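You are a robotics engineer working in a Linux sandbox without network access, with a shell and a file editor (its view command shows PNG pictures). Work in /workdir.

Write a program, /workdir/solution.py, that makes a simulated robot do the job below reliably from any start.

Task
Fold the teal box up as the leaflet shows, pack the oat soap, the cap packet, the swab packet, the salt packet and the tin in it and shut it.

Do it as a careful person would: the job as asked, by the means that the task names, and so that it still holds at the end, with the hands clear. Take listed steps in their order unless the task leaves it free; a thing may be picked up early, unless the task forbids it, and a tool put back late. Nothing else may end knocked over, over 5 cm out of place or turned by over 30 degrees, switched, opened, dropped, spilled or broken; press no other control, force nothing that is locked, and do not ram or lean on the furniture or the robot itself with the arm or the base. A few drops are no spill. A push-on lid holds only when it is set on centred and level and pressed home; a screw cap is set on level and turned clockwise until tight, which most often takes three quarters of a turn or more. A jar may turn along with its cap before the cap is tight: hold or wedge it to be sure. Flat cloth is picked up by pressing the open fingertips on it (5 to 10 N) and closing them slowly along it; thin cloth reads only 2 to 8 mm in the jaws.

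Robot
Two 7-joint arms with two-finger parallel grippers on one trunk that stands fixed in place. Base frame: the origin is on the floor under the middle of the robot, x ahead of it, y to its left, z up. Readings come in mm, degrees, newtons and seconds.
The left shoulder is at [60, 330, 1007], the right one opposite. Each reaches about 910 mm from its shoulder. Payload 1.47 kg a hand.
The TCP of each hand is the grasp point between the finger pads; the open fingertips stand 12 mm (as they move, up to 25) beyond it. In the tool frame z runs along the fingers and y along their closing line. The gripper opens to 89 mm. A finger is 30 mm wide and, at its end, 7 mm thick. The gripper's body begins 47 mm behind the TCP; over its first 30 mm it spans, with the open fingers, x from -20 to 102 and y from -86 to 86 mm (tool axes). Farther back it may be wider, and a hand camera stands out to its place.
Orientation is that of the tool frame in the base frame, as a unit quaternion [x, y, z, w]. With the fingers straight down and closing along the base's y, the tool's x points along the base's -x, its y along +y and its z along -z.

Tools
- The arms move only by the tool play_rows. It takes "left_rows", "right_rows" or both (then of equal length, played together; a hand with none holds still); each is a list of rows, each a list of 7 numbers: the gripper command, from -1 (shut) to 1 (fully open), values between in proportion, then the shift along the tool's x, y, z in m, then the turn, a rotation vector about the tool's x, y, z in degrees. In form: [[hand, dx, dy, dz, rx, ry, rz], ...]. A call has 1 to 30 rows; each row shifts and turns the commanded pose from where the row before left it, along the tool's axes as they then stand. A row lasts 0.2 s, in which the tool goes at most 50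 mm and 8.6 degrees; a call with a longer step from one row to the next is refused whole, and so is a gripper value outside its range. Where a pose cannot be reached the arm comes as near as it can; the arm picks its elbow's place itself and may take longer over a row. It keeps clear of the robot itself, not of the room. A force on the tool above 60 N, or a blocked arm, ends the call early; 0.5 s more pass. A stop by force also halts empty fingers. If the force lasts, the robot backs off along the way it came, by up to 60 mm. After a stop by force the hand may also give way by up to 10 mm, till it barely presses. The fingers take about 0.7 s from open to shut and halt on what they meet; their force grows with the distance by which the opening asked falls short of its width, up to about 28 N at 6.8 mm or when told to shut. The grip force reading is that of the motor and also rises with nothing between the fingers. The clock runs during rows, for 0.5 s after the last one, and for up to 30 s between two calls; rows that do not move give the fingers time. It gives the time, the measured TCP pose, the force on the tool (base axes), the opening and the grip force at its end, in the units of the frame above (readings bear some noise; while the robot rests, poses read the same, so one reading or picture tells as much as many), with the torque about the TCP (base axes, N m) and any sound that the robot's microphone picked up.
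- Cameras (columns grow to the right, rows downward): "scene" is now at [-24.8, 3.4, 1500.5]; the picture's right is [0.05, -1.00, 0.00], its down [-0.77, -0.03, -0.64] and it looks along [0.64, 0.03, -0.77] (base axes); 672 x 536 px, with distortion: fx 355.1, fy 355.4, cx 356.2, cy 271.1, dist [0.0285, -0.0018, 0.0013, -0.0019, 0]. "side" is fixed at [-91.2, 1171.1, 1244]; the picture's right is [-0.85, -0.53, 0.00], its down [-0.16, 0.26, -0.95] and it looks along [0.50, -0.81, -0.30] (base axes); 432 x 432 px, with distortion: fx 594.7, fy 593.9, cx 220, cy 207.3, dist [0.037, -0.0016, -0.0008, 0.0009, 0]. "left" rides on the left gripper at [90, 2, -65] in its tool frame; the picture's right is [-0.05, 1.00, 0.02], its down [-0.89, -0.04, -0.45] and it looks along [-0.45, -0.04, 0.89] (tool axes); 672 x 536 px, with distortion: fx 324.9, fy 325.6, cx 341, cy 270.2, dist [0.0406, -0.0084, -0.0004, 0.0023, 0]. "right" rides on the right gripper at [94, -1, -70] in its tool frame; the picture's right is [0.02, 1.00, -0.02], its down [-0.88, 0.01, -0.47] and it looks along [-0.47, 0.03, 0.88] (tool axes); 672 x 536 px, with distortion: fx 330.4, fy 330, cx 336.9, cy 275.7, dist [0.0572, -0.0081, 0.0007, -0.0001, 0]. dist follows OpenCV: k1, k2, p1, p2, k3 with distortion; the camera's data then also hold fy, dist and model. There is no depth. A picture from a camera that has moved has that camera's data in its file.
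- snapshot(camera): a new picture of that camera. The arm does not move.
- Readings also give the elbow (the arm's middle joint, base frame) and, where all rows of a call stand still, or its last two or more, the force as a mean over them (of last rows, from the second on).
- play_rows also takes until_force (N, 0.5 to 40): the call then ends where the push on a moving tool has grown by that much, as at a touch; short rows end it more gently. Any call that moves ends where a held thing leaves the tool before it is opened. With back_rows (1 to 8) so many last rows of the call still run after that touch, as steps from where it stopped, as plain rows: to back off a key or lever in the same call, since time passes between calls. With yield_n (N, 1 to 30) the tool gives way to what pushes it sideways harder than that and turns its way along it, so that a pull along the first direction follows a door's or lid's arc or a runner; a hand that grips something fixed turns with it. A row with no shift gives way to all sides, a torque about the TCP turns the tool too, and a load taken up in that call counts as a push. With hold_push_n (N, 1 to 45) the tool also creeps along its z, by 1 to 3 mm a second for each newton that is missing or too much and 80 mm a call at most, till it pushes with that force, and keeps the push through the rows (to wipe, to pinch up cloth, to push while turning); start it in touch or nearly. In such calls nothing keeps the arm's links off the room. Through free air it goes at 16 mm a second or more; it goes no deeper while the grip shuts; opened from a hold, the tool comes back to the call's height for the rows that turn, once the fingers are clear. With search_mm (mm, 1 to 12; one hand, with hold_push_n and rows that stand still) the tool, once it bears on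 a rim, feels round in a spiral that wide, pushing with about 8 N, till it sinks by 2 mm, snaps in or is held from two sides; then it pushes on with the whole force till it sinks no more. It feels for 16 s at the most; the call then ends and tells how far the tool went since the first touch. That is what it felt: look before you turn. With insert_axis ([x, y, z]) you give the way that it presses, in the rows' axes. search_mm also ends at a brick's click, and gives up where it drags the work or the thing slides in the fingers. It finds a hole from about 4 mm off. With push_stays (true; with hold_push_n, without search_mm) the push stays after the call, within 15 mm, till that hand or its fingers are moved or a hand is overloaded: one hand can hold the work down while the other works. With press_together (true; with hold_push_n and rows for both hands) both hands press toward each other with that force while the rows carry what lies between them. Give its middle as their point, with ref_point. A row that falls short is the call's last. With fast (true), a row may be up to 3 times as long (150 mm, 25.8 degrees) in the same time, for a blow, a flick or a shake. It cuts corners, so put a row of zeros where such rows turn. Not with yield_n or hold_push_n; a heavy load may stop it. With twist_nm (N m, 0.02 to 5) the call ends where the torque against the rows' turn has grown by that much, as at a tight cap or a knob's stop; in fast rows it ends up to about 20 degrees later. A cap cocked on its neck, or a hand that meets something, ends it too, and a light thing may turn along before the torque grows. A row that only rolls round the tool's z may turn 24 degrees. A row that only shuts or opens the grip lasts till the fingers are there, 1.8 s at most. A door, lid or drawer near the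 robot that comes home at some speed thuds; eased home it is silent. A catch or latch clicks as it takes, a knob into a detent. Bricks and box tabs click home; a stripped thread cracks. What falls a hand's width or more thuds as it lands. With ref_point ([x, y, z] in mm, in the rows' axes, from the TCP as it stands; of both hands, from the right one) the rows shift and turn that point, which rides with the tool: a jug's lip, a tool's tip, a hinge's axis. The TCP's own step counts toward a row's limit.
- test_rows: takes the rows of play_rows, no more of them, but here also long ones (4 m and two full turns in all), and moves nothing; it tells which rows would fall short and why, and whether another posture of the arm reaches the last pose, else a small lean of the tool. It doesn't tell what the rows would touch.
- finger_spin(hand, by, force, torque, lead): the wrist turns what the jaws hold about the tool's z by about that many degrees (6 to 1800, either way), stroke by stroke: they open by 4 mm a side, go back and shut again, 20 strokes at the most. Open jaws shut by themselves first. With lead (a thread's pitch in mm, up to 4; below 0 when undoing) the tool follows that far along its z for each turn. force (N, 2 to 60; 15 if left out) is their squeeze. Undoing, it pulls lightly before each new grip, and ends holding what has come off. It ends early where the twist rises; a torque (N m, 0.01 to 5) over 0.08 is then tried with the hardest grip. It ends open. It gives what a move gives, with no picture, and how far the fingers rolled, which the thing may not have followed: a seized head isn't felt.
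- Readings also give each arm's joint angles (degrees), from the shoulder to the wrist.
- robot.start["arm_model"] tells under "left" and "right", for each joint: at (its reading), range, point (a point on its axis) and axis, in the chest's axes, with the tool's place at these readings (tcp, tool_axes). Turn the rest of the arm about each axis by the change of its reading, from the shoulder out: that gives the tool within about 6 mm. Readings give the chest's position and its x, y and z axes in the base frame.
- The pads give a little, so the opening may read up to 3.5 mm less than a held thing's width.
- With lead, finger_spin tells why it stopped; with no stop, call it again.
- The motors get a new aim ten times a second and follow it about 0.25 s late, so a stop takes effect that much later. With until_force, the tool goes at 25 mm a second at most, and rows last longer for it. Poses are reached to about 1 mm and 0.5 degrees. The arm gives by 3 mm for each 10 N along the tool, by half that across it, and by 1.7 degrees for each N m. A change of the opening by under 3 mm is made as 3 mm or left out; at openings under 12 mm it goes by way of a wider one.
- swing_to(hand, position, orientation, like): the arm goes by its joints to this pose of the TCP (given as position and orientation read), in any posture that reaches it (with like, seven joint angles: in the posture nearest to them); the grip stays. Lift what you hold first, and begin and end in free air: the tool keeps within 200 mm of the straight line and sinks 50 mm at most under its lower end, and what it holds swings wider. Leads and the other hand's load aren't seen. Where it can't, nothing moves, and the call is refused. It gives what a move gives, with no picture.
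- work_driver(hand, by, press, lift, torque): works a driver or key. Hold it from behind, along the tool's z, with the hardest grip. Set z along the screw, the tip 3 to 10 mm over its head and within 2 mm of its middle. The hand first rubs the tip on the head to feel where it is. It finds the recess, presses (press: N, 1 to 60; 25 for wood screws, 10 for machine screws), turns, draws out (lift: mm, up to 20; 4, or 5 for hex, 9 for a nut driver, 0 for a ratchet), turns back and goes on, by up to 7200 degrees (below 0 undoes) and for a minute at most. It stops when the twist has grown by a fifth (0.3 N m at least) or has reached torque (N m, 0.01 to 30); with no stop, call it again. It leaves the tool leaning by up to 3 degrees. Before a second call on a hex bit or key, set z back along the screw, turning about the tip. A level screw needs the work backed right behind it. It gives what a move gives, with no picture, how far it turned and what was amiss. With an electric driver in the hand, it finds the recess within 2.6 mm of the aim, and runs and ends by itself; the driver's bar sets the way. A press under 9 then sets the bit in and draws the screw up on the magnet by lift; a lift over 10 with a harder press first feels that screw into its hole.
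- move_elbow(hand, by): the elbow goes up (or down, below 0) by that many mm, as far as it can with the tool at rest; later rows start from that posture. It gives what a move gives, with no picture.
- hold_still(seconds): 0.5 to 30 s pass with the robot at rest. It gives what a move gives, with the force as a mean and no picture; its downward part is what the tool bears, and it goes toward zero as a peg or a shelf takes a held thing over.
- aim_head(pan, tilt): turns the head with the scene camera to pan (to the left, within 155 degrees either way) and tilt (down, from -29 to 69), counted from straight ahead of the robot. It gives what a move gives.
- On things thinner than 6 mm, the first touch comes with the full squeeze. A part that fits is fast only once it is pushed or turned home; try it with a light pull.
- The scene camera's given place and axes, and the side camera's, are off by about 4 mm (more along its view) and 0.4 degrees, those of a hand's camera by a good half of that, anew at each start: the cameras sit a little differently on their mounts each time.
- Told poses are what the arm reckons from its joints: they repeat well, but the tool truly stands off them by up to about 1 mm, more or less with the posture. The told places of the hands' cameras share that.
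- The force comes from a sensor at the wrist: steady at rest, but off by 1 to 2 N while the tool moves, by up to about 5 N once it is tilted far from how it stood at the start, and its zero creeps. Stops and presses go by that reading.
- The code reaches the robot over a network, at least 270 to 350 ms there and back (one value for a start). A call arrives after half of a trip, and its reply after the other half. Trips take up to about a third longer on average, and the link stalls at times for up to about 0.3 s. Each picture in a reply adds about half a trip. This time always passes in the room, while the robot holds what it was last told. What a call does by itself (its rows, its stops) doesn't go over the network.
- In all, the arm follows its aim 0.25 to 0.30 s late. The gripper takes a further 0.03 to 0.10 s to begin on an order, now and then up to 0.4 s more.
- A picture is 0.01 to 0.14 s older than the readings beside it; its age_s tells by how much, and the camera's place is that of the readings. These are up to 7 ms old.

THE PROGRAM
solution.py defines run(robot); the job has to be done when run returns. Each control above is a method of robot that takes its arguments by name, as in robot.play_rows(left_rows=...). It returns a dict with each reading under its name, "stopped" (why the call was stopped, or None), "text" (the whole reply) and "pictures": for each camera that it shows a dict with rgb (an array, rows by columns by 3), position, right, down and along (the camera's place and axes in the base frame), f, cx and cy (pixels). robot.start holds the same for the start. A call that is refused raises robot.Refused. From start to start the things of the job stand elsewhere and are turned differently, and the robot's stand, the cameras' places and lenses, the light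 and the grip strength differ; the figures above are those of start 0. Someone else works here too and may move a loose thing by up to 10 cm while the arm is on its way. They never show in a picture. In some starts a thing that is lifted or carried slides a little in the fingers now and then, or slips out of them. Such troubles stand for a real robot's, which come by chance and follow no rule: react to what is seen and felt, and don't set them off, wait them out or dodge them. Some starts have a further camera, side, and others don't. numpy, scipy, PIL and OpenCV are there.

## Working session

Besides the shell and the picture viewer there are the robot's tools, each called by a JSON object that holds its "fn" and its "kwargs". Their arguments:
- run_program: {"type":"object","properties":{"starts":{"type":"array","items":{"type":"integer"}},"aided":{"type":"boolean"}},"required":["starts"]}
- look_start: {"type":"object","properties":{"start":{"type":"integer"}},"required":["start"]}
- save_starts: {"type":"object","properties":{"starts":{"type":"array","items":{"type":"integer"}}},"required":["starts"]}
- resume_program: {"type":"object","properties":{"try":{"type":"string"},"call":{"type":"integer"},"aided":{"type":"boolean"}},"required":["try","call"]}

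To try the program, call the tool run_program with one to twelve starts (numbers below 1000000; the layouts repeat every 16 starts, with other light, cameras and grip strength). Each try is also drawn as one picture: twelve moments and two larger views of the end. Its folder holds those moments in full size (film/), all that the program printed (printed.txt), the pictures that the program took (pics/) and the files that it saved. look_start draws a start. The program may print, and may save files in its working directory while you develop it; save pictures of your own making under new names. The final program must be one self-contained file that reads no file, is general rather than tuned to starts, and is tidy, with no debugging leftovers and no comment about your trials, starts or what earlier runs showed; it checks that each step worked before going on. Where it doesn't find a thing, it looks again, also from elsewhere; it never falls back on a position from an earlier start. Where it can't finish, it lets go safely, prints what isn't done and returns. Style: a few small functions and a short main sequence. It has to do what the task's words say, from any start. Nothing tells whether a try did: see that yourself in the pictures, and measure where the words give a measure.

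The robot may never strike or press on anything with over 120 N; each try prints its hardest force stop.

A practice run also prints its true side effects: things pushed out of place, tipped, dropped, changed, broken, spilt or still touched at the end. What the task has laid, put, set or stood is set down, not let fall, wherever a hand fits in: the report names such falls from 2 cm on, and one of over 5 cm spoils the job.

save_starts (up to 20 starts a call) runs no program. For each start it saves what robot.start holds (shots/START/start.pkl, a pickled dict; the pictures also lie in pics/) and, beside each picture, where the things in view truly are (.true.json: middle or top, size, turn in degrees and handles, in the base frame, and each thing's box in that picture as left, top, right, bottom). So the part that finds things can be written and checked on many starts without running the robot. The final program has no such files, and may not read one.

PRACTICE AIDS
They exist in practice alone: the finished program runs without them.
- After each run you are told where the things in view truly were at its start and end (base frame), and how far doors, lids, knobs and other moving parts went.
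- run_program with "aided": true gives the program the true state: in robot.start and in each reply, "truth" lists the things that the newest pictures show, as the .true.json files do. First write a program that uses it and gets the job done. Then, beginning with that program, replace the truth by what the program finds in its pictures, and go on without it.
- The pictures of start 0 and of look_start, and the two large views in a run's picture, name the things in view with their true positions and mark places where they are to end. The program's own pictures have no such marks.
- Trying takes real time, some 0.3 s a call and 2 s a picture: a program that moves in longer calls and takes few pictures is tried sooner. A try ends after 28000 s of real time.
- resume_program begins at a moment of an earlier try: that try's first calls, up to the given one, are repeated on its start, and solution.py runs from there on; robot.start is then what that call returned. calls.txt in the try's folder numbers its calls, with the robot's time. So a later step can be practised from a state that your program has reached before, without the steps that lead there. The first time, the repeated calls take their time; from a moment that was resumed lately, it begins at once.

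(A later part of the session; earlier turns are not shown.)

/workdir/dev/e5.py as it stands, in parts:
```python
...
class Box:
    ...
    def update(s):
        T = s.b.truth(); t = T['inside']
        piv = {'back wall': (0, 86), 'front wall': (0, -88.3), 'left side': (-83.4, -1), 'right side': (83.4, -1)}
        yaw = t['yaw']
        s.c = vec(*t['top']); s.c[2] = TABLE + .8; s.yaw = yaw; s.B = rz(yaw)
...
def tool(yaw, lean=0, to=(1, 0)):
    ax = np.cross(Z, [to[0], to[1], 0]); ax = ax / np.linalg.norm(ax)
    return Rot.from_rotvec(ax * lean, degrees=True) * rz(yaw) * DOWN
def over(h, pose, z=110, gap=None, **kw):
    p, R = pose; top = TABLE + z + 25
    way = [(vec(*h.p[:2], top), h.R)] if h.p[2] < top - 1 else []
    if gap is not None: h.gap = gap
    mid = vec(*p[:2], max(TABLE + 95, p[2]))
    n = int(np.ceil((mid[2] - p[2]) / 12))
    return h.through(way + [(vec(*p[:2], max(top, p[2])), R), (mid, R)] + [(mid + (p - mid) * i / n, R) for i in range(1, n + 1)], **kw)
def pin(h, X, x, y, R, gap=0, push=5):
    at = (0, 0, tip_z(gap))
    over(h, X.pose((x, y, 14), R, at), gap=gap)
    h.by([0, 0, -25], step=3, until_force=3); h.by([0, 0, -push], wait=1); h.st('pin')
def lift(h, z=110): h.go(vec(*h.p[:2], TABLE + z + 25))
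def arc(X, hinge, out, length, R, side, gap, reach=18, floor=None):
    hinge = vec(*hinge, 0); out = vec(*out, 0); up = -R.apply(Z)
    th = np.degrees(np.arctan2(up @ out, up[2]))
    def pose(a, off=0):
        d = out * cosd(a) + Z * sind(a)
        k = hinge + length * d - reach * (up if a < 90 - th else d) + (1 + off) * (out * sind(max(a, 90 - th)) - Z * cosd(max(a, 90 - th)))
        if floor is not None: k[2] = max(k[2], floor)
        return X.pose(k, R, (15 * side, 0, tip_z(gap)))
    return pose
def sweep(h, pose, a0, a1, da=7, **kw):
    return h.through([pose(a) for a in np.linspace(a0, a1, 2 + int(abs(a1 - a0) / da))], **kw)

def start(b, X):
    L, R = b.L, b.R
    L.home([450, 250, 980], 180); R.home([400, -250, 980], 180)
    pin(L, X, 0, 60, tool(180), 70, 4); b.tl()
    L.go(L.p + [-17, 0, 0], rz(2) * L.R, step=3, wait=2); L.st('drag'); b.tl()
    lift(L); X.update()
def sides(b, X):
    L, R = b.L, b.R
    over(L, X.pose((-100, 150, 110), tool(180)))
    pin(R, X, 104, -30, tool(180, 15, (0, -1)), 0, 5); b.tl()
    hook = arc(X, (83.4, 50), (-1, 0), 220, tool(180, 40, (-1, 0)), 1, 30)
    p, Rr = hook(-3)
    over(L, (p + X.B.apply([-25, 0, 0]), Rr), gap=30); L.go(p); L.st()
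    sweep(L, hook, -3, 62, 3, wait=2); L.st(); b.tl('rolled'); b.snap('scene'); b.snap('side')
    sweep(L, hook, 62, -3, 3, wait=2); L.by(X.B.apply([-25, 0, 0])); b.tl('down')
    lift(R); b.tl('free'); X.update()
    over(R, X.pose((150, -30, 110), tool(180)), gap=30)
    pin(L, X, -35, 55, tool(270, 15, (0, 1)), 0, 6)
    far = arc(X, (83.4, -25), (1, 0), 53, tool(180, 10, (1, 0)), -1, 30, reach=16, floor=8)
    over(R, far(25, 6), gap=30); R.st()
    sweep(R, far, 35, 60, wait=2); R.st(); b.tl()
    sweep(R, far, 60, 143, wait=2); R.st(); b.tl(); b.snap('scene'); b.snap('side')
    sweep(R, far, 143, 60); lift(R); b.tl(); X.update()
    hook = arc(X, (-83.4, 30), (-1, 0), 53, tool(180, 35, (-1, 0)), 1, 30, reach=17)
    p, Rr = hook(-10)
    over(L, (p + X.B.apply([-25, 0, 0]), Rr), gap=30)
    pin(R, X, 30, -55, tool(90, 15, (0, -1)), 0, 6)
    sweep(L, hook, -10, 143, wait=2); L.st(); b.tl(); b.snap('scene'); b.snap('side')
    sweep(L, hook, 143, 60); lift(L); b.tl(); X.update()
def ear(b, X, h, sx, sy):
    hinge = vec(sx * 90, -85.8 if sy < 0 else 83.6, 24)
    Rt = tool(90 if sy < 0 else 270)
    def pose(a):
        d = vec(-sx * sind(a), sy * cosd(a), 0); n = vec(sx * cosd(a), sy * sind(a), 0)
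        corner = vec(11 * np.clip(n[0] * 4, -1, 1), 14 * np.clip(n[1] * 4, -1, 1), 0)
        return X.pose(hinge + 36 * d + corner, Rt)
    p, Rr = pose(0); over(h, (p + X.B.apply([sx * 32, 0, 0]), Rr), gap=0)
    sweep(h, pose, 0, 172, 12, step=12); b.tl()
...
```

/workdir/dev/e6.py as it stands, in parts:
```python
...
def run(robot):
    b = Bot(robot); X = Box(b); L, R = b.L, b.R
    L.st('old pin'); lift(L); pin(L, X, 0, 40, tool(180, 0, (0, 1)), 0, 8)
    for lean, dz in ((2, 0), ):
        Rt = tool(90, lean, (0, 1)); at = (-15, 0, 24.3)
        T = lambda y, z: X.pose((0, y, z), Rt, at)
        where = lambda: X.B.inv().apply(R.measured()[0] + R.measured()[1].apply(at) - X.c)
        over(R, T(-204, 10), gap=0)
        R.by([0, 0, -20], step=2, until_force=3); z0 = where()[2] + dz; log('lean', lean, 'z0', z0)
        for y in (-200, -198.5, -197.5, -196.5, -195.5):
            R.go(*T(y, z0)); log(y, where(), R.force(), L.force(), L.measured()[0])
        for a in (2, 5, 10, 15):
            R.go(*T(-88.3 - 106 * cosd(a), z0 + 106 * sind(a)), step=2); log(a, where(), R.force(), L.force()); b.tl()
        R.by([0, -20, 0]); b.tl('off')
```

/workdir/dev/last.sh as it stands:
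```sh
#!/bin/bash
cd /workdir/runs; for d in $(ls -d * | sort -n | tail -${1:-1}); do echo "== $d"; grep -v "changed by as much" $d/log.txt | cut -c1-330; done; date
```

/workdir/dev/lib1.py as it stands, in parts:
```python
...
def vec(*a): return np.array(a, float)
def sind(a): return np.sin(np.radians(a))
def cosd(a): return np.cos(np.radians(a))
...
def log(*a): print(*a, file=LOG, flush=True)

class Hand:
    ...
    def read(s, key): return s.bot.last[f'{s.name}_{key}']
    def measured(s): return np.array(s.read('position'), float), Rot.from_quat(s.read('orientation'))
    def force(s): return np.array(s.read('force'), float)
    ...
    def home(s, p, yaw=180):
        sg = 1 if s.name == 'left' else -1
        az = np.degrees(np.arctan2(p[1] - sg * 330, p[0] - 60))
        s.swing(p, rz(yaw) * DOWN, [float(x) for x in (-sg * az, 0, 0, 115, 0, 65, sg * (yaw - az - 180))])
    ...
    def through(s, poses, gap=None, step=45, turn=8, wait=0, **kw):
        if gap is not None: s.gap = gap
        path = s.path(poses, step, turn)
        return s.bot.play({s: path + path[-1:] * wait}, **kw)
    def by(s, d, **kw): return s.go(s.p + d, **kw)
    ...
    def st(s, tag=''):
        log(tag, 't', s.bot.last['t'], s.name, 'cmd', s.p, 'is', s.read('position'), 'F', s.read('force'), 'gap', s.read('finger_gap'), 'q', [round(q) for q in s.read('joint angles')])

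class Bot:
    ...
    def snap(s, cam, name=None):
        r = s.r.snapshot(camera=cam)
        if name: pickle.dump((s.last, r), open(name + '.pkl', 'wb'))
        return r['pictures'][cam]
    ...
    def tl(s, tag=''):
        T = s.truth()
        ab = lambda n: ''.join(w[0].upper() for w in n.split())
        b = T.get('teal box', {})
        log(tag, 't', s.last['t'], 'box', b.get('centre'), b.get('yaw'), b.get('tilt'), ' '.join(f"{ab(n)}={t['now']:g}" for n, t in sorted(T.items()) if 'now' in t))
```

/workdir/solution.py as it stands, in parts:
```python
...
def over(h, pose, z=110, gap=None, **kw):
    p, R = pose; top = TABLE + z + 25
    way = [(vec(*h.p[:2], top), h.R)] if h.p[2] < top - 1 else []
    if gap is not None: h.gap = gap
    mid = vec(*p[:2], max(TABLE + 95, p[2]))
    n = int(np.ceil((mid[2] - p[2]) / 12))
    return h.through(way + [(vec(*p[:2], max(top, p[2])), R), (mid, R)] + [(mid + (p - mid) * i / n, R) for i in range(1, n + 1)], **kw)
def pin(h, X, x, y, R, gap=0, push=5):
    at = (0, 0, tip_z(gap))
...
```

{"fn": "resume_program", "kwargs": {"try": "008_start12", "call": 32, "aided": true}}

```text
start 12: the program ran to its end; ended at 104 s after 16 calls; force stops 0; side effects: guest box is still touched; picture: runs/019_start12/film.png
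truly, at the start (base frame, mm): teal box middle [436.0, -2.0, 747.0], turned 2.0 degrees; oat soap middle [665.0, -271.0, 756.0], turned 60.0 degrees; teal box inside top [436.0, -1.0, 748.0], turned 2.0 degrees; cap packet middle [547.0, 392.0, 755.0], turned 48.0 degrees; swab packet middle [532.0, -316.0, 755.0], turned 29.0 degrees; salt packet middle [751.0, -38.0, 755.0], turned 144.0 degrees; tin middle [474.0, 375.0, 755.0], turned 161.0 degrees; teal box inner wall middle [440.0, -175.0, 747.0], turned to -0.0 degrees (shut 90.0, open 0.0); teal box right front ear middle [549.0, -113.0, 747.0], turned to -0.0 degrees (shut 90.0, open 0.0); teal box wall top middle [440.0, -146.0, 747.0], turned to -0.0 degrees (shut 90.0, open 0.0); teal box front wall middle [439.0, -116.0, 747.0], turned to -0.0 degrees (shut 90.0, open 0.0); teal box lid middle [430.0, 222.0, 747.0], turned to 0.0 degrees (shut 90.0, open 0.0); teal box back wall middle [433.0, 112.0, 747.0], turned to -0.0 degrees (shut 90.0, open 0.0); teal box left lid wing middle [328.0, 224.0, 747.0], turned to 0.0 degrees (shut 90.0, open 0.0); teal box right lid wing middle [531.0, 229.0, 747.0], turned to 0.0 degrees (shut 90.0, open 0.0); teal box right side middle [546.0, 1.0, 747.0], turned to -0.0 degrees (shut 90.0, open 0.0)
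truly, at the end (base frame, mm): teal box middle [428.0, 4.0, 747.0], turned 1.0 degrees; oat soap middle [665.0, -271.0, 756.0], turned 60.0 degrees; teal box inside top [428.0, 5.0, 748.0], turned 1.0 degrees; cap packet middle [547.0, 392.0, 755.0], turned 48.0 degrees; swab packet middle [532.0, -316.0, 755.0], turned 29.0 degrees; salt packet middle [751.0, -38.0, 755.0], turned 144.0 degrees; tin middle [474.0, 380.0, 755.0], turned 161.0 degrees; teal box inner wall middle [429.0, -169.0, 748.0], turned to 0.1 degrees (shut 90.0, open 0.0); teal box back wall middle [426.0, 118.0, 748.0], turned to 1.8 degrees (shut 90.0, open 0.0); teal box right side middle [517.0, 5.0, 773.0], turned to 76.4 degrees (shut 90.0, open 0.0); teal box wall top middle [429.0, -140.0, 748.0], turned to 0.1 degrees (shut 90.0, open 0.0); teal box left side middle [317.0, 3.0, 747.0], turned to 0.8 degrees (shut 90.0, open 0.0); teal box right back ear middle [517.0, 118.0, 773.0], turned to -1.1 degrees (shut 90.0, open 0.0); teal box front wall middle [429.0, -110.0, 747.0], turned to 0.9 degrees (shut 90.0, open 0.0); teal box left back ear middle [316.0, 116.0, 747.0], turned to 0.8 degrees (shut 90.0, open 0.0); teal box right front ear middle [519.0, -109.0, 773.0], turned to -1.0 degrees (shut 90.0, open 0.0)
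truly, parts that move: teal box inner wall turns from 90 (shut) to 0 (open) degrees: -0 at the start, -0 to 0.1 on the way, 0.1 at the end; teal box right front ear turns from 90 (shut) to 0 (open) degrees: -0 at the start, -1 to -0 on the way, -1 at the end; teal box wall top turns from 90 (shut) to 0 (open) degrees: -0 at the start, -0 to 0.1 on the way, 0.1 at the end; teal box front wall turns from 90 (shut) to 0 (open) degrees: -0 at the start, -0 to 1 on the way, 0.9 at the end; teal box lid turns from 90 (shut) to 0 (open) degrees: 0 at the start, -2.1 to 0 on the way, -2.1 at the end; teal box back wall turns from 90 (shut) to 0 (open) degrees: -0 at the start, -0 to 1.8 on the way, 1.8 at the end; teal box left lid wing turns from 90 (shut) to 0 (open) degrees: 0 at the start, 0 to 0 on the way, -0 at the end; teal box right lid wing turns from 90 (shut) to 0 (open) degrees: 0 at the start, 0 to 0 on the way, 0 at the end
```

```bash
cd /workdir; dev/last.sh | cut -c1-140
```

```text
== 019_start12
old pin t 73.5 left cmd [391.6  61.3 774.8] is [391.6, 61.3, 774.8] F [-2.4, 1.5, 12.5] gap 0.0 q [8, 12, 29, 145, 21, 17, 107]
pin t 82.7 left cmd [424.3  40.7 764.1] is [425.1, 39.6, 771.7] F [-4.5, 4.2, 16.6] gap 0.0 q [13, 21, 25, 129, -16, 33, 51]
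lean 2 z0 -0.7551633934642723
-200 [   0.3 -199.9   -0.8] [ 0.1 -1.2  0.4] [0.2 1.  1.2] [425.6  39.7 772.1]
-198.5 [   0.1 -197.9    0.2] [ 0.  -1.2  0.2] [0.  0.8 1.2] [425.6  39.5 772.1]
-197.5 [   0.2 -197.     0. ] [-0.1 -1.   0.2] [0.2 0.6 1.1] [425.6  39.5 772.1]
-196.5 [  -0.  -196.2    0.2] [-0.1 -0.8  0.1] [0.1 0.6 1.2] [425.6  39.5 772.1]
-195.5 [   0.2 -195.2    0.2] [ 0.1 -1.5  0.3] [0.  0.9 1.3] [425.6  39.6 772.1]
2 [  -0.2 -194.3    3.2] [ 0.  -0.7  0.2] [0.1 0.7 1. ]
 t 97.0 box [428.0, 4.0, 747.0] 1.0 0 BW=1.8 FW=1 IW=0.1 LBE=0.8 LS=0.8 RBE=-1.1 RFE=-1 RS=76.4 WT=0.1
5 [   0.2 -193.9    8.7] [-0.2 -0.4 -0.1] [0.2 0.5 1. ]
 t 98.5 box [428.0, 4.0, 747.0] 1.0 0 BW=1.8 FW=0.9 IW=0.1 LBE=0.8 LS=0.8 RBE=-1.1 RFE=-1 RS=76.4 WT=0.1
10 [  -0.  -191.9   17.9] [ 0.1 -0.2  0. ] [0.3 0.3 0.7]
 t 100.4 box [428.0, 4.0, 747.0] 1.0 0 BW=1.8 FW=0.9 IW=0.1 LBE=0.8 LS=0.8 RBE=-1.1 RFE=-1 RS=76.4 WT=0.1
15 [   0.2 -189.9   27.2] [-0.1 -0.1 -0.1] [0.1 0.3 0.8]
 t 102.3 box [428.0, 4.0, 747.0] 1.0 0 BW=1.8 FW=0.9 IW=0.1 LBE=0.8 LS=0.8 RBE=-1.1 RFE=-1 RS=76.4 WT=0.1
off t 103.4 box [428.0, 4.0, 747.0] 1.0 0 BW=1.8 FW=0.9 IW=0.1 LBE=0.8 LS=0.8 RBE=-1.1 RFE=-1 RS=76.4 WT=0.1
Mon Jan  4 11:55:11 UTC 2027
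```

```bash
cd /workdir
sed -i "s/log('lean', lean, 'z0', z0)/log('lean', lean, 'z0', z0); L.sync(); L.by([0, 0, -8])/" dev/e6.py; cat dev/lib1.py dev/e6.py > solution.py
```

```text
(no output)
```

{"fn": "resume_program", "kwargs": {"try": "008_start12", "call": 32, "aided": true}}

```text
start 12: the program ran to its end; ended at 104 s after 17 calls; force stops 0; side effects: guest box is still touched; picture: runs/020_start12/film.png
truly, at the start (base frame, mm): teal box middle [436.0, -2.0, 747.0], turned 2.0 degrees; oat soap middle [665.0, -271.0, 756.0], turned 60.0 degrees; teal box inside top [436.0, -1.0, 748.0], turned 2.0 degrees; cap packet middle [547.0, 392.0, 755.0], turned 48.0 degrees; swab packet middle [532.0, -316.0, 755.0], turned 29.0 degrees; salt packet middle [751.0, -38.0, 755.0], turned 144.0 degrees; tin middle [474.0, 375.0, 755.0], turned 161.0 degrees; teal box inner wall middle [440.0, -175.0, 747.0], turned to -0.0 degrees (shut 90.0, open 0.0); teal box right front ear middle [549.0, -113.0, 747.0], turned to -0.0 degrees (shut 90.0, open 0.0); teal box wall top middle [440.0, -146.0, 747.0], turned to -0.0 degrees (shut 90.0, open 0.0); teal box front wall middle [439.0, -116.0, 747.0], turned to -0.0 degrees (shut 90.0, open 0.0); teal box lid middle [430.0, 222.0, 747.0], turned to 0.0 degrees (shut 90.0, open 0.0); teal box back wall middle [433.0, 112.0, 747.0], turned to -0.0 degrees (shut 90.0, open 0.0); teal box left lid wing middle [328.0, 224.0, 747.0], turned to 0.0 degrees (shut 90.0, open 0.0); teal box right lid wing middle [531.0, 229.0, 747.0], turned to 0.0 degrees (shut 90.0, open 0.0); teal box right side middle [546.0, 1.0, 747.0], turned to -0.0 degrees (shut 90.0, open 0.0)
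truly, at the end (base frame, mm): teal box middle [430.0, -2.0, 747.0], turned 0.0 degrees; oat soap middle [665.0, -271.0, 756.0], turned 60.0 degrees; teal box inside top [430.0, -1.0, 748.0], turned 0.0 degrees; cap packet middle [547.0, 392.0, 755.0], turned 48.0 degrees; swab packet middle [532.0, -316.0, 755.0], turned 29.0 degrees; salt packet middle [751.0, -38.0, 755.0], turned 144.0 degrees; tin middle [474.0, 379.0, 755.0], turned 161.0 degrees; teal box inner wall middle [431.0, -175.0, 748.0], turned to -0.4 degrees (shut 90.0, open 0.0); teal box back wall middle [429.0, 112.0, 748.0], turned to 1.7 degrees (shut 90.0, open 0.0); teal box wall top middle [430.0, -146.0, 748.0], turned to -0.5 degrees (shut 90.0, open 0.0); teal box right side middle [520.0, -2.0, 773.0], turned to 76.5 degrees (shut 90.0, open 0.0); teal box right back ear middle [519.0, 112.0, 773.0], turned to -1.1 degrees (shut 90.0, open 0.0); teal box left side middle [319.0, -3.0, 747.0], turned to 0.8 degrees (shut 90.0, open 0.0); teal box front wall middle [430.0, -116.0, 747.0], turned to 0.8 degrees (shut 90.0, open 0.0); teal box left back ear middle [319.0, 111.0, 747.0], turned to 0.8 degrees (shut 90.0, open 0.0); teal box right front ear middle [521.0, -116.0, 773.0], turned to -1.0 degrees (shut 90.0, open 0.0)
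truly, parts that move: teal box inner wall turns from 90 (shut) to 0 (open) degrees: -0 at the start, -0.4 to 9.8 on the way, -0.4 at the end; teal box right front ear turns from 90 (shut) to 0 (open) degrees: -0 at the start, -1 to -0 on the way, -1 at the end; teal box wall top turns from 90 (shut) to 0 (open) degrees: -0 at the start, -0.5 to 9.3 on the way, -0.5 at the end; teal box front wall turns from 90 (shut) to 0 (open) degrees: -0 at the start, -0 to 0.8 on the way, 0.8 at the end; teal box lid turns from 90 (shut) to 0 (open) degrees: 0 at the start, -2.1 to 0 on the way, -2.1 at the end; teal box back wall turns from 90 (shut) to 0 (open) degrees: -0 at the start, -0 to 1.7 on the way, 1.7 at the end; teal box left lid wing turns from 90 (shut) to 0 (open) degrees: 0 at the start, 0 to 0 on the way, -0 at the end; teal box right lid wing turns from 90 (shut) to 0 (open) degrees: 0 at the start, 0 to 0 on the way, 0 at the end
```

```bash
cd /workdir; dev/last.sh | cut -c1-140
```

```text
== 020_start12
old pin t 73.5 left cmd [391.6  61.3 774.8] is [391.6, 61.3, 774.8] F [-2.4, 1.5, 12.5] gap 0.0 q [8, 12, 29, 145, 21, 17, 107]
pin t 82.5 left cmd [424.1  41.1 764.1] is [425.4, 39.9, 771.7] F [-4.5, 4.0, 16.6] gap 0.0 q [13, 21, 25, 129, -16, 33, 51]
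lean 2 z0 -0.8349194190360549
-200 [   0.1 -201.8   -0.6] [ 0.2 -4.6  1.2] [-4.7  4.4 16.6] [426.7  38.9 771.7]
-198.5 [   0.  -201.7   -0.6] [-0.3 -6.2  3.3] [-4.5  4.6 16.6] [426.7  38.9 771.7]
-197.5 [   0.  -201.7   -0.5] [ 0.7 -7.9  1.2] [-4.5  4.4 17.2] [426.8  39.  771.7]
-196.5 [   0.1 -201.6   -0.6] [ -0.3 -10.1   4. ] [-4.3  4.4 16.8] [426.9  39.1 771.7]
-195.5 [   0.1 -201.5   -0.6] [ -0.2 -11.9   4.4] [-4.1  4.5 17. ] [427.   39.2 771.7]
2 [  -0.5 -200.8    1.6] [  1.4 -11.9   0.4] [-4.   5.7 17.3]
 t 97.2 box [429.0, -3.0, 747.0] 0.0 0 BW=1.7 FW=0.7 IW=0.2 LBE=0.8 LS=0.8 RBE=-1.1 RFE=-1 RS=76.5 WT=0.3
5 [  -0.9 -199.6    6.8] [ -0.1 -11.4   1. ] [-3.4  6.  16.8]
 t 98.7 box [429.0, -2.0, 747.0] 0.0 0 BW=1.7 FW=-0 IW=3.9 LBE=0.8 LS=0.8 RBE=-1.1 RFE=-1 RS=76.5 WT=3.8
10 [  -0.4 -197.3   17.4] [  0.8 -10.1   2.2] [-3.5  6.2 17. ]
 t 100.6 box [429.0, -2.0, 747.0] 0.0 0 BW=1.7 FW=-0 IW=9.8 LBE=0.8 LS=0.8 RBE=-1.1 RFE=-1 RS=76.5 WT=9.3
15 [  -0.5 -190.5   25.6] [ 0.1 -0.2  0.2] [-3.4  6.  17.3]
 t 102.6 box [430.0, -2.0, 747.0] 0.0 0 BW=1.7 FW=0.8 IW=-0.4 LBE=0.8 LS=0.8 RBE=-1.1 RFE=-1 RS=76.5 WT=-0.5
off t 103.7 box [430.0, -2.0, 747.0] 0.0 0 BW=1.7 FW=0.8 IW=-0.4 LBE=0.8 LS=0.8 RBE=-1.1 RFE=-1 RS=76.5 WT=-0.5
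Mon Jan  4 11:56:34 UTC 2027
```

```bash
cd /workdir
python3 - <<'E'
s=open('dev/e5.py').read()
head=s[:s.index('def arc(')]
body='''def sweep(h, pose, a0, a1, da=7, **kw):
    return h.through([pose(a) for a in np.linspace(a0, a1, 2 + int(abs(a1 - a0) / da))], **kw)
CORNER = (-15, 0, 24.3)
def where(h, X, at=CORNER):
    p, R = h.measured(); return X.B.inv().apply(p + R.apply(at) - X.c)
def engage(h, X, edge, out, over_drive=6):
    out = vec(*out, 0); edge = vec(*edge, 0)
    Rt = tool(180 + np.degrees(np.arctan2(out[1], out[0])), 1.5, -out[:2])
    over(h, X.pose(edge + 7 * out + 6 * Z, Rt, CORNER), gap=0)
    h.through([X.pose(edge + 7 * out - 2 * Z, Rt, CORNER), X.pose(edge - over_drive * out - 2 * Z, Rt, CORNER)], step=3)
    k = where(h, X); log('engaged', k - edge, X.B.inv().apply(h.force()), h.read('joint angles'))
    return Rt, k
def flap(b, X, h, hinge, out, length, amax):
    Rt, k = engage(h, X, vec(*hinge) + length * vec(*out), out)
    out = vec(*out, 0); hinge = k - length * out
    def pose(a):
        d = out * cosd(a) + Z * sind(a)
        if a <= 90: return X.pose(hinge + (length - 6) * d - np.interp(a, [45, 90], [0, 9]) * Z, Rt, CORNER)
        return X.pose(hinge + (length - 15) * d + 1.5 * Z, Rt, CORNER)
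    sweep(h, pose, 0, 30, 5); h.st('30'); b.tl()
    sweep(h, pose, 30, amax, 7, wait=2); h.st('max'); b.tl()
    sweep(h, pose, amax, 91, 12); h.by(X.B.apply(15 * out)); lift(h); b.tl('rest'); X.update()
def start(b, X):
    b.L.home([450, 250, 980], 270); b.R.home([400, -250, 980], 180)
def sides(b, X):
    L, R = b.L, b.R
    pin(L, X, 0, 35, tool(270, 25, (0, 1)), 0, 8)
    for s in (1, -1): flap(b, X, R, (83.4 * s, -15), (s, 0), 53.1, 164)
def ear(b, X, h, sx, sy, amax=160):
    hinge = vec(sx * 84, -85.8 if sy < 0 else 83.6, 24)
    Rt = tool(90 if sy < 0 else 270)
    def pose(a):
        d = vec(-sx * sind(a), sy * cosd(a), 0); n = vec(sx * cosd(a), sy * sind(a), 0)
        corner = vec(11 * np.clip(n[0] * 4, -1, 1), 14 * np.clip(n[1] * 4, -1, 1), 0)
        return X.pose(hinge + 36 * d + corner, Rt)
    p, Rr = pose(0); over(h, (p + X.B.apply([sx * 40, 0, 0]), Rr), gap=0)
    sweep(h, pose, 0, amax, 12, step=12); b.tl()
    sweep(h, pose, amax, 60, 15); lift(h); b.tl('ear')
def ears(b, X):
    L, R = b.L, b.R
    for sx in (-1, 1): ear(b, X, R, sx, -1)
    lift(L); over(L, X.pose((0, 150, 110), tool(270)))
    pin(R, X, 0, -45, tool(90, 15, (0, -1)), 0, 5)
    for sx in (-1, 1): ear(b, X, L, sx, 1)
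    for sx in (1, -1):
        over(L, X.pose((sx * 130, 50, 24), tool(270)))
        L.through([X.pose((sx * 88, 50, 24), tool(270)), X.pose((sx * 120, 50, 24), tool(270))], step=10); lift(L); b.tl('raised')
    lift(R); X.update()
d = lambda a: vec(0, -cosd(a), sind(a))
def ftop(fw, fold): return vec(0, -88.3, 0) + 54 * d(fw) + 5 * d(fw + min(90, fold * .7))
def front(b, X):
    L, R = b.L, b.R
    over(R, X.pose((0, -220, 110), tool(90)))
    pin(L, X, 0, 55, tool(270, 25, (0, 1)), 0, 8)
    Rt, k = engage(R, X, (0, -197.5), (0, -1))
    off = k - (ftop(0, 0) + 50 * d(0))
    def pose(fw, fold, c):
        tip = ftop(fw, fold) + 50 * d(fw + fold)
        return X.pose(off + tip - 4 * d(fw + fold / 2) - c * Z, Rt, CORNER)
    way = [(0, 0, 0), (0, 45, 0), (0, 90, 12), (30, 60, 12), (60, 50, 14)]
    for a, c in zip(way, way[1:]):
        R.through([pose(*f) for f in np.linspace(a, c, 8)]); R.st(str(c)); b.tl()
    R.by(X.B.apply([0, -80, -10]), step=12); lift(R); b.tl('rest'); b.snap('right')
TABLE = 746.2
def run(robot):
    b = Bot(robot); X = Box(b)
    for f in (start, sides, ears, front):
        f(b, X); log('=== done', f.__name__, b.last['t'])
'''
open('dev/e7.py','w').write(head+body)
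E
cat dev/lib1.py dev/e7.py > solution.py
```

```text
(no output)
```

{"fn": "run_program", "kwargs": {"starts": [12], "aided": true}}

```text
start 12: the program ran to its end; ended at 154 s after 62 calls; force stops 0; side effects: guest box is still touched; picture: runs/021_start12/film.png
truly, at the start (base frame, mm): teal box middle [436.0, -2.0, 747.0], turned 2.0 degrees; oat soap middle [665.0, -271.0, 756.0], turned 60.0 degrees; teal box inside top [436.0, -1.0, 748.0], turned 2.0 degrees; cap packet middle [547.0, 392.0, 755.0], turned 48.0 degrees; swab packet middle [532.0, -316.0, 755.0], turned 29.0 degrees; salt packet middle [751.0, -38.0, 755.0], turned 144.0 degrees; tin middle [474.0, 375.0, 755.0], turned 161.0 degrees; teal box inner wall middle [440.0, -175.0, 747.0], turned to -0.0 degrees (shut 90.0, open 0.0); teal box right front ear middle [549.0, -113.0, 747.0], turned to -0.0 degrees (shut 90.0, open 0.0); teal box wall top middle [440.0, -146.0, 747.0], turned to -0.0 degrees (shut 90.0, open 0.0); teal box front wall middle [439.0, -116.0, 747.0], turned to -0.0 degrees (shut 90.0, open 0.0); teal box lid middle [430.0, 222.0, 747.0], turned to 0.0 degrees (shut 90.0, open 0.0); teal box back wall middle [433.0, 112.0, 747.0], turned to -0.0 degrees (shut 90.0, open 0.0); teal box left lid wing middle [328.0, 224.0, 747.0], turned to 0.0 degrees (shut 90.0, open 0.0); teal box right lid wing middle [531.0, 229.0, 747.0], turned to 0.0 degrees (shut 90.0, open 0.0); teal box right side middle [546.0, 1.0, 747.0], turned to -0.0 degrees (shut 90.0, open 0.0)
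truly, at the end (base frame, mm): teal box middle [439.0, -3.0, 747.0], turned -1.0 degrees; oat soap middle [665.0, -271.0, 756.0], turned 60.0 degrees; teal box inside top [439.0, -2.0, 748.0], turned -1.0 degrees; cap packet middle [547.0, 392.0, 755.0], turned 48.0 degrees; swab packet middle [532.0, -316.0, 755.0], turned 29.0 degrees; salt packet middle [751.0, -38.0, 755.0], turned 144.0 degrees; tin middle [474.0, 375.0, 755.0], turned 161.0 degrees; teal box back wall middle [440.0, 111.0, 747.0], turned to 0.0 degrees (shut 90.0, open 0.0); teal box inner wall middle [437.0, -160.0, 786.0], turned to 40.3 degrees (shut 90.0, open 0.0); teal box right back ear middle [550.0, 109.0, 750.0], turned to 0.1 degrees (shut 90.0, open 0.0); teal box left back ear middle [330.0, 112.0, 747.0], turned to 0.0 degrees (shut 90.0, open 0.0); teal box wall top middle [437.0, -144.0, 763.0], turned to 2.6 degrees (shut 90.0, open 0.0); teal box right side middle [549.0, -4.0, 750.0], turned to 6.6 degrees (shut 90.0, open 0.0); teal box left side middle [328.0, -2.0, 747.0], turned to 0.0 degrees (shut 90.0, open 0.0); teal box front wall middle [438.0, -116.0, 754.0], turned to 16.3 degrees (shut 90.0, open 0.0); teal box lid middle [442.0, 222.0, 747.0], turned to -0.0 degrees (shut 90.0, open 0.0)
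truly, parts that move: teal box inner wall turns from 90 (shut) to 0 (open) degrees: -0 at the start, -0 to 79.2 on the way, 40.3 at the end; teal box right front ear turns from 90 (shut) to 0 (open) degrees: -0 at the start, -0 to -0 on the way, 0 at the end; teal box wall top turns from 90 (shut) to 0 (open) degrees: -0 at the start, -0 to 14.9 on the way, 2.6 at the end; teal box front wall turns from 90 (shut) to 0 (open) degrees: -0 at the start, -0 to 41 on the way, 16.3 at the end; teal box lid turns from 90 (shut) to 0 (open) degrees: 0 at the start, 0 to 0 on the way, -0 at the end; teal box back wall turns from 90 (shut) to 0 (open) degrees: -0 at the start, -0 to -0 on the way, 0 at the end; teal box left lid wing turns from 90 (shut) to 0 (open) degrees: 0 at the start, 0 to 0 on the way, 0 at the end; teal box right lid wing turns from 90 (shut) to 0 (open) degrees: 0 at the start, 0 to 0 on the way, 0 at the end
```

```bash
cd /workdir; dev/last.sh | cut -c1-170
```

```text
== 021_start12
=== done start 12.3
pin t 18.6 left cmd [434.7  44.3 768.2] is [435.5, 43.8, 775.6] F [-5.0, 3.0, 16.4] gap 0.0 q [12, 17, 22, 137, 48, 19, 80]
engaged [-0.2 -2.6  0.1] [ 9.8 -1.2  0.1] [25.4, 40.3, 7.1, 93.8, -8.0, 44.2, 34.7]
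30 t 27.6 right cmd [574.9 -13.7 795.3] is [574.1, -13.9, 794.4] F [0.2, -0.4, 0.6] gap 0.0 q [25, 37, 8, 96, -7, 47, 34]
 t 27.6 box [434.0, -4.0, 747.0] 0.0 0 BW=0 FW=0 LBE=0 LS=0 L=-0 RBE=0.1 RFE=0 RS=6.6 WT=0
max t 33.1 right cmd [497.5 -16.4 783.8] is [496.9, -16.0, 784.2] F [0.2, 0.0, 0.0] gap 0.0 q [28, 27, 9, 114, -8, 38, 39]
 t 33.1 box [434.0, -4.0, 747.0] 0.0 0 BW=0 FW=0 IW=0 LBE=0 LS=0 RBE=0.1 RFE=0 RS=6.6 WT=0
rest t 38.0 box [435.0, -4.0, 747.0] 0.0 0 BW=0 FW=-0 LBE=0 LS=0 L=-0 RBE=0.1 RFE=0 RS=6.6 WT=0
   !! right hand out of reach, approached as far as the arm can: row 11 (row 11: the arm would meet the other arm; short by 12.0 mm and 8.0 degrees)
   !! right hand out of reach, approached as far as the arm can: row 16 (row 16: the arm would meet the other arm; short by 3.0 mm and 2.0 degrees)
engaged [130.6 -12.4 110.1] [ 0.1 -0.2  0.3] [18.2, 9.8, 22.7, 120.8, -4.9, 50.0, -34.2]
   !! right hand out of reach, approached as far as the arm can: row 1 (row 1: the arm would meet the other arm; short by 1.0 mm and 8.0 degrees)
30 t 46.2 right cmd [432.1 -15.8 881.5] is [432.1, -15.8, 881.5] F [0.1, -0.2, 0.2] gap 0.0 q [18, 10, 23, 121, -5, 50, -34]
 t 46.2 box [435.0, -4.0, 747.0] 0.0 0 BW=0 FW=-0 LBE=0 LS=0 L=-0 RBE=0.1 RFE=0 RS=6.6 WT=0
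   !! right hand out of reach, approached as far as the arm can: row 1 (row 1: the arm would meet the other arm; short by 2.0 mm and 8.0 degrees)
max t 47.3 right cmd [432.1 -15.8 881.5] is [432.1, -15.8, 881.5] F [0.2, -0.2, 0.2] gap 0.0 q [18, 10, 23, 121, -5, 50, -34]
 t 47.3 box [435.0, -4.0, 747.0] 0.0 0 BW=0 FW=-0 LBE=0 LS=0 L=-0 RBE=0.1 RFE=0 RS=6.6 WT=0
   !! right hand out of reach, approached as far as the arm can: row 1 (row 1: the arm would meet the other arm; short by 6.0 mm and 8.0 degrees)
   !! right hand out of reach, approached as far as the arm can: row 1 (row 1: the arm would meet the other arm; short by 15.0 mm and 0.0 degrees)
rest t 50.5 box [435.0, -4.0, 747.0] 0.0 0 BW=0 FW=-0 LBE=0 LS=0 L=-0 RBE=0.1 RFE=0 RS=6.6 WT=0
=== done sides 50.5
 t 61.3 box [436.0, -4.0, 747.0] 0.0 0 BW=0 FW=-0 IW=0 LBE=0 LFE=0 LS=0 RBE=0.1 RS=6.6 WT=0
ear t 65.9 box [436.0, -4.0, 747.0] 0.0 0 BW=0 FW=-0 IW=-0 LBE=0 LFE=0 LS=0 RBE=0.1 RS=6.6 WT=0
 t 73.4 box [436.0, -4.0, 747.0] -1.0 0 BW=0 FW=-0 IW=-0 LBE=0 LS=0 RBE=0.1 RFE=0 RS=6.6 WT=0
ear t 78.0 box [436.0, -4.0, 747.0] -1.0 0 BW=0 FW=-0 IW=-0 LBE=0 LS=0 RBE=0.1 RFE=0 RS=6.6 WT=0
pin t 87.3 right cmd [434.7 -54.1 770.4] is [434.8, -54.0, 775.0] F [-3.2, -0.4, 10.5] gap 0.0 q [2, 18, 30, 137, 10, 21, 112]
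 t 94.7 box [435.0, -3.0, 747.0] -1.0 0 BW=0 FW=0 IW=-0 LBE=0 LFE=0 LS=0 RFE=0 RS=6.6 WT=0
ear t 98.5 box [436.0, -3.0, 747.0] -1.0 0 BW=0 FW=0 IW=-0 LBE=0 LFE=0 LS=0 RFE=0 RS=6.6 WT=0
 t 106.0 box [436.0, -3.0, 747.0] -1.0 0 BW=0 FW=0 IW=-0 LFE=0 LS=0 RBE=0.1 RFE=0 RS=6.6 WT=0
ear t 109.8 box [436.0, -3.0, 747.0] -1.0 0 BW=0 FW=0 IW=-0 LFE=0 LS=0 RBE=0.1 RFE=0 RS=6.6 WT=0
raised t 117.1 box [436.0, -3.0, 747.0] -1.0 0 BW=0 FW=0 IW=-0 LFE=0 LS=0 RBE=0.1 RFE=0 RS=6.6 WT=0
raised t 124.9 box [436.0, -3.0, 747.0] -1.0 0 BW=0 FW=0 IW=-0 LBE=0 LFE=0 LS=0 RFE=0 RS=6.6 WT=0
=== done ears 126.4
pin t 134.2 left cmd [438.2  63.6 768.3] is [438.7, 63.3, 775.8] F [-5.6, 3.0, 16.9] gap 0.0 q [16, 16, 15, 137, 51, 22, 73]
engaged [ 1.8 -1.6 -1. ] [ -0.7 -12.8   7.4] [-7.8, 9.1, 24.3, 144.9, -11.9, 27.5, 118.3]
(0, 45, 0) t 141.7 right cmd [ 434.4 -196.4  807.1] is [434.1, -201.8, 807.4] F [-2.5, -9.8, 6.5] gap 0.0 q [-8, 3, 27, 143, -6, 34, 115]
 t 141.7 box [438.0, -2.0, 747.0] -1.0 0 BW=0 FW=-0 IW=27.3 LBE=0 LFE=0 LS=0 RBE=0.1 RS=6.6 WT=14.9
(0, 90, 12) t 144.1 right cmd [ 435.  -159.9  810.3] is [435.3, -160.9, 810.1] F [0.4, -1.8, 1.1] gap 0.0 q [-4, 6, 29, 140, -7, 35, 121]
 t 144.1 box [438.0, -2.0, 747.0] -1.0 0 BW=0 FW=1.8 IW=79.2 LBE=0 LFE=0 LS=0 RBE=0.1 RS=6.6 WT=13.3
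(30, 60, 12) t 146.6 right cmd [ 435.1 -152.8  836.9] is [435.0, -154.2, 836.3] F [0.3, -1.1, -0.4] gap 0.0 q [-4, 2, 30, 139, -4, 40, 119]
 t 146.6 box [439.0, -2.0, 747.0] -1.0 0 BW=0 FW=20 IW=67.8 LBE=0 LFE=0 LS=0 RBE=0.1 RS=6.6 WT=9.7
(60, 50, 14) t 149.1 right cmd [ 435.8 -115.6  851.4] is [435.7, -117.0, 850.9] F [0.7, -1.1, 0.6] gap 0.0 q [-1, 4, 31, 134, -4, 43, 124]
 t 149.1 box [439.0, -3.0, 747.0] -1.0 0 BW=0 FW=41 IW=76.3 LBE=0 LFE=0 LS=0 RBE=0.1 RS=6.6 WT=11.5
rest t 153.2 box [439.0, -3.0, 747.0] -1.0 0 BW=0 FW=16.3 IW=40.3 LBE=0 LS=0 L=-0 RBE=0.1 RS=6.6 WT=2.6
=== done front 153.2
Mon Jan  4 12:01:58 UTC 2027
```

```bash
cd /workdir; python3 - <<'E'
s=open('dev/e7.py').read()
s=s.replace('''    if gap is not None: h.gap = gap
    mid =''','''    if gap is not None: h.gap = gap
    if (h.R.inv() * R).magnitude() > 1.75:
        aside = vec((h.p[0] + p[0]) / 2, (h.p[1] + p[1]) / 2 + (130 if h.name == 'left' else -130), top)
        way += [(aside, h.R), (aside, R)]
    mid =''')
i=s.index('def engage('); j=s.index('def start(')
s=s[:i]+'''def engage(h, X, edge, out, over_drive=6):
    out = vec(*out, 0); edge = vec(*edge, 0)
    Rt = tool(180 + np.degrees(np.arctan2(out[1], out[0])), .5, -out[:2])
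    p, Rr = X.pose(edge + 7 * out + 6 * Z, Rt, CORNER)
    if np.linalg.norm(h.p - p) > 60: over(h, (p, Rr), gap=0)
    else: h.through([(vec(*p[:2], h.p[2]), Rr), (p, Rr)], step=10)
    h.through([X.pose(edge + 7 * out - 2 * Z, Rt, CORNER), X.pose(edge - 5 * Z, Rt, CORNER), X.pose(edge - 8 * out - 5 * Z, Rt, CORNER)], step=3)
    k = where(h, X); log('engaged', k - edge, X.B.inv().apply(h.force()), h.read('joint angles'))
    return Rt, k
def flap(b, X, h, hinge0, out2, length, amax, drive=7):
    out = vec(*out2, 0)
    for attempt in range(3):
        Rt, k = engage(h, X, vec(*hinge0) + length * vec(*out2), out2)
        hinge = k - length * out
        def pose(a):
            d = out * cosd(a) + Z * sind(a)
            if a <= 90: return X.pose(hinge + (length - np.interp(a, [45, 90], [drive, 0])) * d - np.interp(a, [45, 90], [0, 15]) * Z, Rt, CORNER)
            return X.pose(hinge + (length - 15) * d + 1.5 * Z, Rt, CORNER)
        sweep(h, pose, 8, 35, 500 / length); h.st('35'); b.tl()
        if X.B.inv().apply(h.force()) @ out > 1.5: break
    sweep(h, pose, 35, amax, 400 / length, wait=2); h.st('max'); b.tl()
    sweep(h, pose, amax, min(91, amax * .6), 12); h.by(X.B.apply(20 * out)); lift(h); b.tl('rest'); X.update()
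'''+s[j:]
i=s.index('    Rt, k = engage(R, X, (0, -197.5)'); j=s.index('TABLE = 746.2')
s=s[:i]+'''    flap(b, X, R, (0, -88.3), (0, -1), 109.2, 92, 6); b.snap('right')
'''+s[j:]
open('dev/e7.py','w').write(s)
E
cat dev/lib1.py dev/e7.py > solution.py
```

```text
(no output)
```

{"fn": "run_program", "kwargs": {"starts": [12], "aided": true}}

```text
start 12: the program ran to its end; ended at 167 s after 63 calls; force stops 0; side effects: guest box is still touched; picture: runs/022_start12/film.png
truly, at the start (base frame, mm): teal box middle [436.0, -2.0, 747.0], turned 2.0 degrees; oat soap middle [665.0, -271.0, 756.0], turned 60.0 degrees; teal box inside top [436.0, -1.0, 748.0], turned 2.0 degrees; cap packet middle [547.0, 392.0, 755.0], turned 48.0 degrees; swab packet middle [532.0, -316.0, 755.0], turned 29.0 degrees; salt packet middle [751.0, -38.0, 755.0], turned 144.0 degrees; tin middle [474.0, 375.0, 755.0], turned 161.0 degrees; teal box inner wall middle [440.0, -175.0, 747.0], turned to -0.0 degrees (shut 90.0, open 0.0); teal box right front ear middle [549.0, -113.0, 747.0], turned to -0.0 degrees (shut 90.0, open 0.0); teal box wall top middle [440.0, -146.0, 747.0], turned to -0.0 degrees (shut 90.0, open 0.0); teal box front wall middle [439.0, -116.0, 747.0], turned to -0.0 degrees (shut 90.0, open 0.0); teal box lid middle [430.0, 222.0, 747.0], turned to 0.0 degrees (shut 90.0, open 0.0); teal box back wall middle [433.0, 112.0, 747.0], turned to -0.0 degrees (shut 90.0, open 0.0); teal box left lid wing middle [328.0, 224.0, 747.0], turned to 0.0 degrees (shut 90.0, open 0.0); teal box right lid wing middle [531.0, 229.0, 747.0], turned to 0.0 degrees (shut 90.0, open 0.0); teal box right side middle [546.0, 1.0, 747.0],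 turned to -0.0 degrees (shut 90.0, open 0.0)
truly, at the end (base frame, mm): teal box middle [453.0, 1.0, 747.0], turned 0.0 degrees; oat soap middle [665.0, -271.0, 756.0], turned 60.0 degrees; teal box inside top [453.0, 2.0, 748.0], turned 0.0 degrees; cap packet middle [547.0, 392.0, 755.0], turned 48.0 degrees; swab packet middle [532.0, -316.0, 755.0], turned 29.0 degrees; salt packet middle [751.0, -38.0, 755.0], turned 144.0 degrees; tin middle [473.0, 378.0, 755.0], turned 158.0 degrees; teal box back wall middle [453.0, 115.0, 747.0], turned to 0.0 degrees (shut 90.0, open 0.0); teal box right back ear middle [514.0, 91.0, 778.0], turned to 78.4 degrees (shut 90.0, open 0.0); teal box left back ear middle [394.0, 92.0, 777.0], turned to 75.8 degrees (shut 90.0, open 0.0); teal box right side middle [542.0, 1.0, 773.0], turned to 79.5 degrees (shut 90.0, open 0.0); teal box left side middle [367.0, 1.0, 774.0], turned to 82.9 degrees (shut 90.0, open 0.0); teal box inner wall middle [453.0, -172.0, 749.0], turned to -1.6 degrees (shut 90.0, open 0.0); teal box wall top middle [453.0, -143.0, 748.0], turned to 2.5 degrees (shut 90.0, open 0.0); teal box front wall middle [453.0, -114.0, 747.0], turned to 1.1 degrees (shut 90.0, open 0.0); teal box right front ear middle [514.0, -90.0, 778.0], turned to 78.2 degrees (shut 90.0, open 0.0)
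truly, parts that move: teal box inner wall turns from 90 (shut) to 0 (open) degrees: -0 at the start, -1.6 to 14.6 on the way, -1.6 at the end; teal box right front ear turns from 90 (shut) to 0 (open) degrees: -0 at the start, -23.6 to 149.7 on the way, 78.2 at the end; teal box wall top turns from 90 (shut) to 0 (open) degrees: -0 at the start, -0 to 18.2 on the way, 2.5 at the end; teal box front wall turns from 90 (shut) to 0 (open) degrees: -0 at the start, -0 to 17 on the way, 1.1 at the end; teal box lid turns from 90 (shut) to 0 (open) degrees: 0 at the start, 0 to 0 on the way, -0 at the end; teal box back wall turns from 90 (shut) to 0 (open) degrees: -0 at the start, -0 to -0 on the way, 0 at the end; teal box left lid wing turns from 90 (shut) to 0 (open) degrees: 0 at the start, 0 to 0 on the way, 0 at the end; teal box right lid wing turns from 90 (shut) to 0 (open) degrees: 0 at the start, 0 to 0 on the way, 0 at the end
```

```bash
cd /workdir; dev/last.sh | cut -c1-150
```

```text
== 022_start12
=== done start 12.3
pin t 18.8 left cmd [433.6  44.1 768.2] is [434.1, 43.8, 775.7] F [-5.0, 3.0, 16.7] gap 0.0 q [14, 17, 21, 137, 49, 19, 79]
engaged [-0.2 -1.9 -0.6] [10.5 -0.3  2.8] [25.1, 41.1, 7.4, 92.4, -7.7, 45.7, 34.2]
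35 t 27.1 right cmd [572.3 -13.1 797.3] is [576.8, -15.2, 800.0] F [6.9, -0.8, 1.8] gap 0.0 q [25, 37, 8, 95, -7, 48, 34]
 t 27.1 box [433.0, -3.0, 747.0] 0.0 0 BW=0 FW=0 LBE=0 LS=0 L=-0 RBE=0.1 RFE=0 RS=32.2 WT=0
max t 32.2 right cmd [498.  -15.7 782.8] is [500.4, -15.3, 791.1] F [0.1, -1.9, 12.8] gap 0.0 q [27, 27, 9, 112, -7, 41, 38]
 t 32.2 box [433.0, -3.0, 747.0] 0.0 0 BW=0 FW=-0 IW=0 LBE=0 LS=0 RBE=-23.6 RFE=-23.6 RS=149.1 WT=0
rest t 37.4 box [434.0, -3.0, 747.0] 0.0 0 BW=0 FW=-0 LBE=0 LS=0 L=-0 RBE=-11 RFE=-11 RS=78.9 WT=0
engaged [ 5.1 -1.  -5.8] [-7.1 -0.9  2.8] [38.9, 8.9, 14.2, 145.7, -3.9, 26.4, -123.8]
35 t 52.3 right cmd [303.1 -18.  792.1] is [298.6, -20.0, 789.8] F [-9.5, -3.1, 2.3] gap 0.0 q [38, 6, 14, 144, -2, 32, -127]
 t 52.3 box [445.0, -1.0, 747.0] 2.0 0 BW=0 FW=0 LBE=0.1 LFE=0 LS=26.2 L=-0 RBE=-11 RFE=-11 RS=78.7
max t 57.4 right cmd [377.5 -18.  777.6] is [377.2, -17.3, 784.6] F [-8.2, -3.0, 16.7] gap 0.0 q [33, 14, 11, 134, -5, 33, -132]
 t 57.4 box [447.0, 0.0, 747.0] 3.0 0 BW=0 FW=-0 IW=0 LBE=-42.9 LFE=-43 LS=155.5 RBE=-11 RS=78.6 WT=0
rest t 63.1 box [446.0, 0.0, 747.0] 3.0 0 BW=0 FW=0 LBE=-32.8 LFE=-32.2 LS=83.8 L=-0 RBE=-11 RFE=-11 RS=78.6
=== done sides 63.1
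 t 77.3 box [445.0, -1.0, 747.0] 3.0 0 BW=0 FW=0 IW=-0 LBE=-32.7 LFE=155.7 LS=83.8 RBE=-11 RS=78.6 WT=0
ear t 81.3 box [445.0, -1.0, 747.0] 3.0 0 BW=0 FW=-0 IW=-0 LBE=-32.5 LFE=80.7 LS=83.8 RBE=-11 RS=78.6 WT=0
 t 89.8 box [445.0, -1.0, 747.0] 3.0 0 BW=0 FW=-0 LBE=-32.1 LFE=80.7 LS=83.7 RBE=-11 RFE=149.7 RS=73.6 WT=0
ear t 94.4 box [445.0, -1.0, 747.0] 3.0 0 BW=0 FW=-0 LBE=-32 LFE=80.7 LS=83.7 RBE=-11 RFE=78.4 RS=73.6 WT=0
pin t 103.8 right cmd [448.6 -49.2 770.6] is [449.0, -48.7, 775.2] F [-3.3, -2.3, 10.4] gap 0.0 q [-3, 22, 34, 133, 3, 22, 113]
 t 111.2 box [444.0, -1.0, 747.0] 3.0 0 BW=0 FW=0 IW=-0 LBE=146.6 LFE=80.6 LS=79.4 RFE=78.4 RS=73.7 WT=0
ear t 115.0 box [444.0, -1.0, 747.0] 3.0 0 BW=0 FW=0 IW=-0 LBE=76 LFE=80.6 LS=79.1 RFE=78.4 RS=73.7 WT=0
 t 122.5 box [444.0, -1.0, 747.0] 3.0 0 BW=0 FW=0 IW=-0 LFE=80.6 LS=79.1 RBE=151.5 RFE=78.4 RS=72.8 WT=0
ear t 126.4 box [444.0, 0.0, 747.0] 3.0 0 BW=0 FW=0 IW=-0 LFE=80.6 LS=79.1 RBE=78.5 RFE=78.4 RS=72.6 WT=0
raised t 133.1 box [443.0, 0.0, 747.0] 4.0 0 FW=0 IW=0 LBE=75.9 LFE=80.6 LS=79.1 RBE=78.5 RFE=78.4 RS=79.7 WT=0
raised t 140.2 box [451.0, -1.0, 747.0] 0.0 0 FW=0 IW=0 LBE=75.9 LFE=80.6 LS=82.9 RBE=78.5 RFE=78.3 RS=79.6 WT=0
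=== done ears 141.7
pin t 149.5 left cmd [451.7  65.9 768.4] is [452.1, 65.4, 775.9] F [-5.2, 3.0, 16.2] gap 0.0 q [16, 17, 14, 135, 49, 23, 74]
engaged [ 2.5 -1.  -0.9] [ -1.9 -15.4  11.3] [-12.1, 12.4, 27.6, 141.2, -13.7, 28.5, 117.6]
35 t 157.7 right cmd [ 452.5 -188.7  829.7] is [452.1, -190.3, 829.5] F [-1.0, -3.1, 1.2] gap 0.0 q [-12, 4, 32, 139, -4, 39, 112]
 t 157.7 box [453.0, 2.0, 747.0] 0.0 0 BW=0 FW=17 IW=14.6 LBE=75.9 LFE=80.5 LS=82.9 RBE=78.4 RS=79.5 WT=18.2
max t 162.5 right cmd [ 452.5 -100.8  866.2] is [452.0, -101.7, 866.6] F [0.1, -0.2, 0.0] gap 0.0 q [-5, 6, 36, 129, -5, 46, 124]
 t 162.5 box [453.0, 1.0, 747.0] 0.0 0 BW=0 FW=1.1 LBE=75.8 LFE=80.5 LS=82.9 RBE=78.4 RFE=78.2 RS=79.5 WT=2.5
rest t 166.7 box [453.0, 1.0, 747.0] 0.0 0 BW=0 FW=1.1 IW=-1.6 LBE=75.8 LS=82.9 RBE=78.4 RFE=78.2 RS=79.5 WT=2.5
=== done front 166.7
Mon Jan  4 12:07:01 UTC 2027
```

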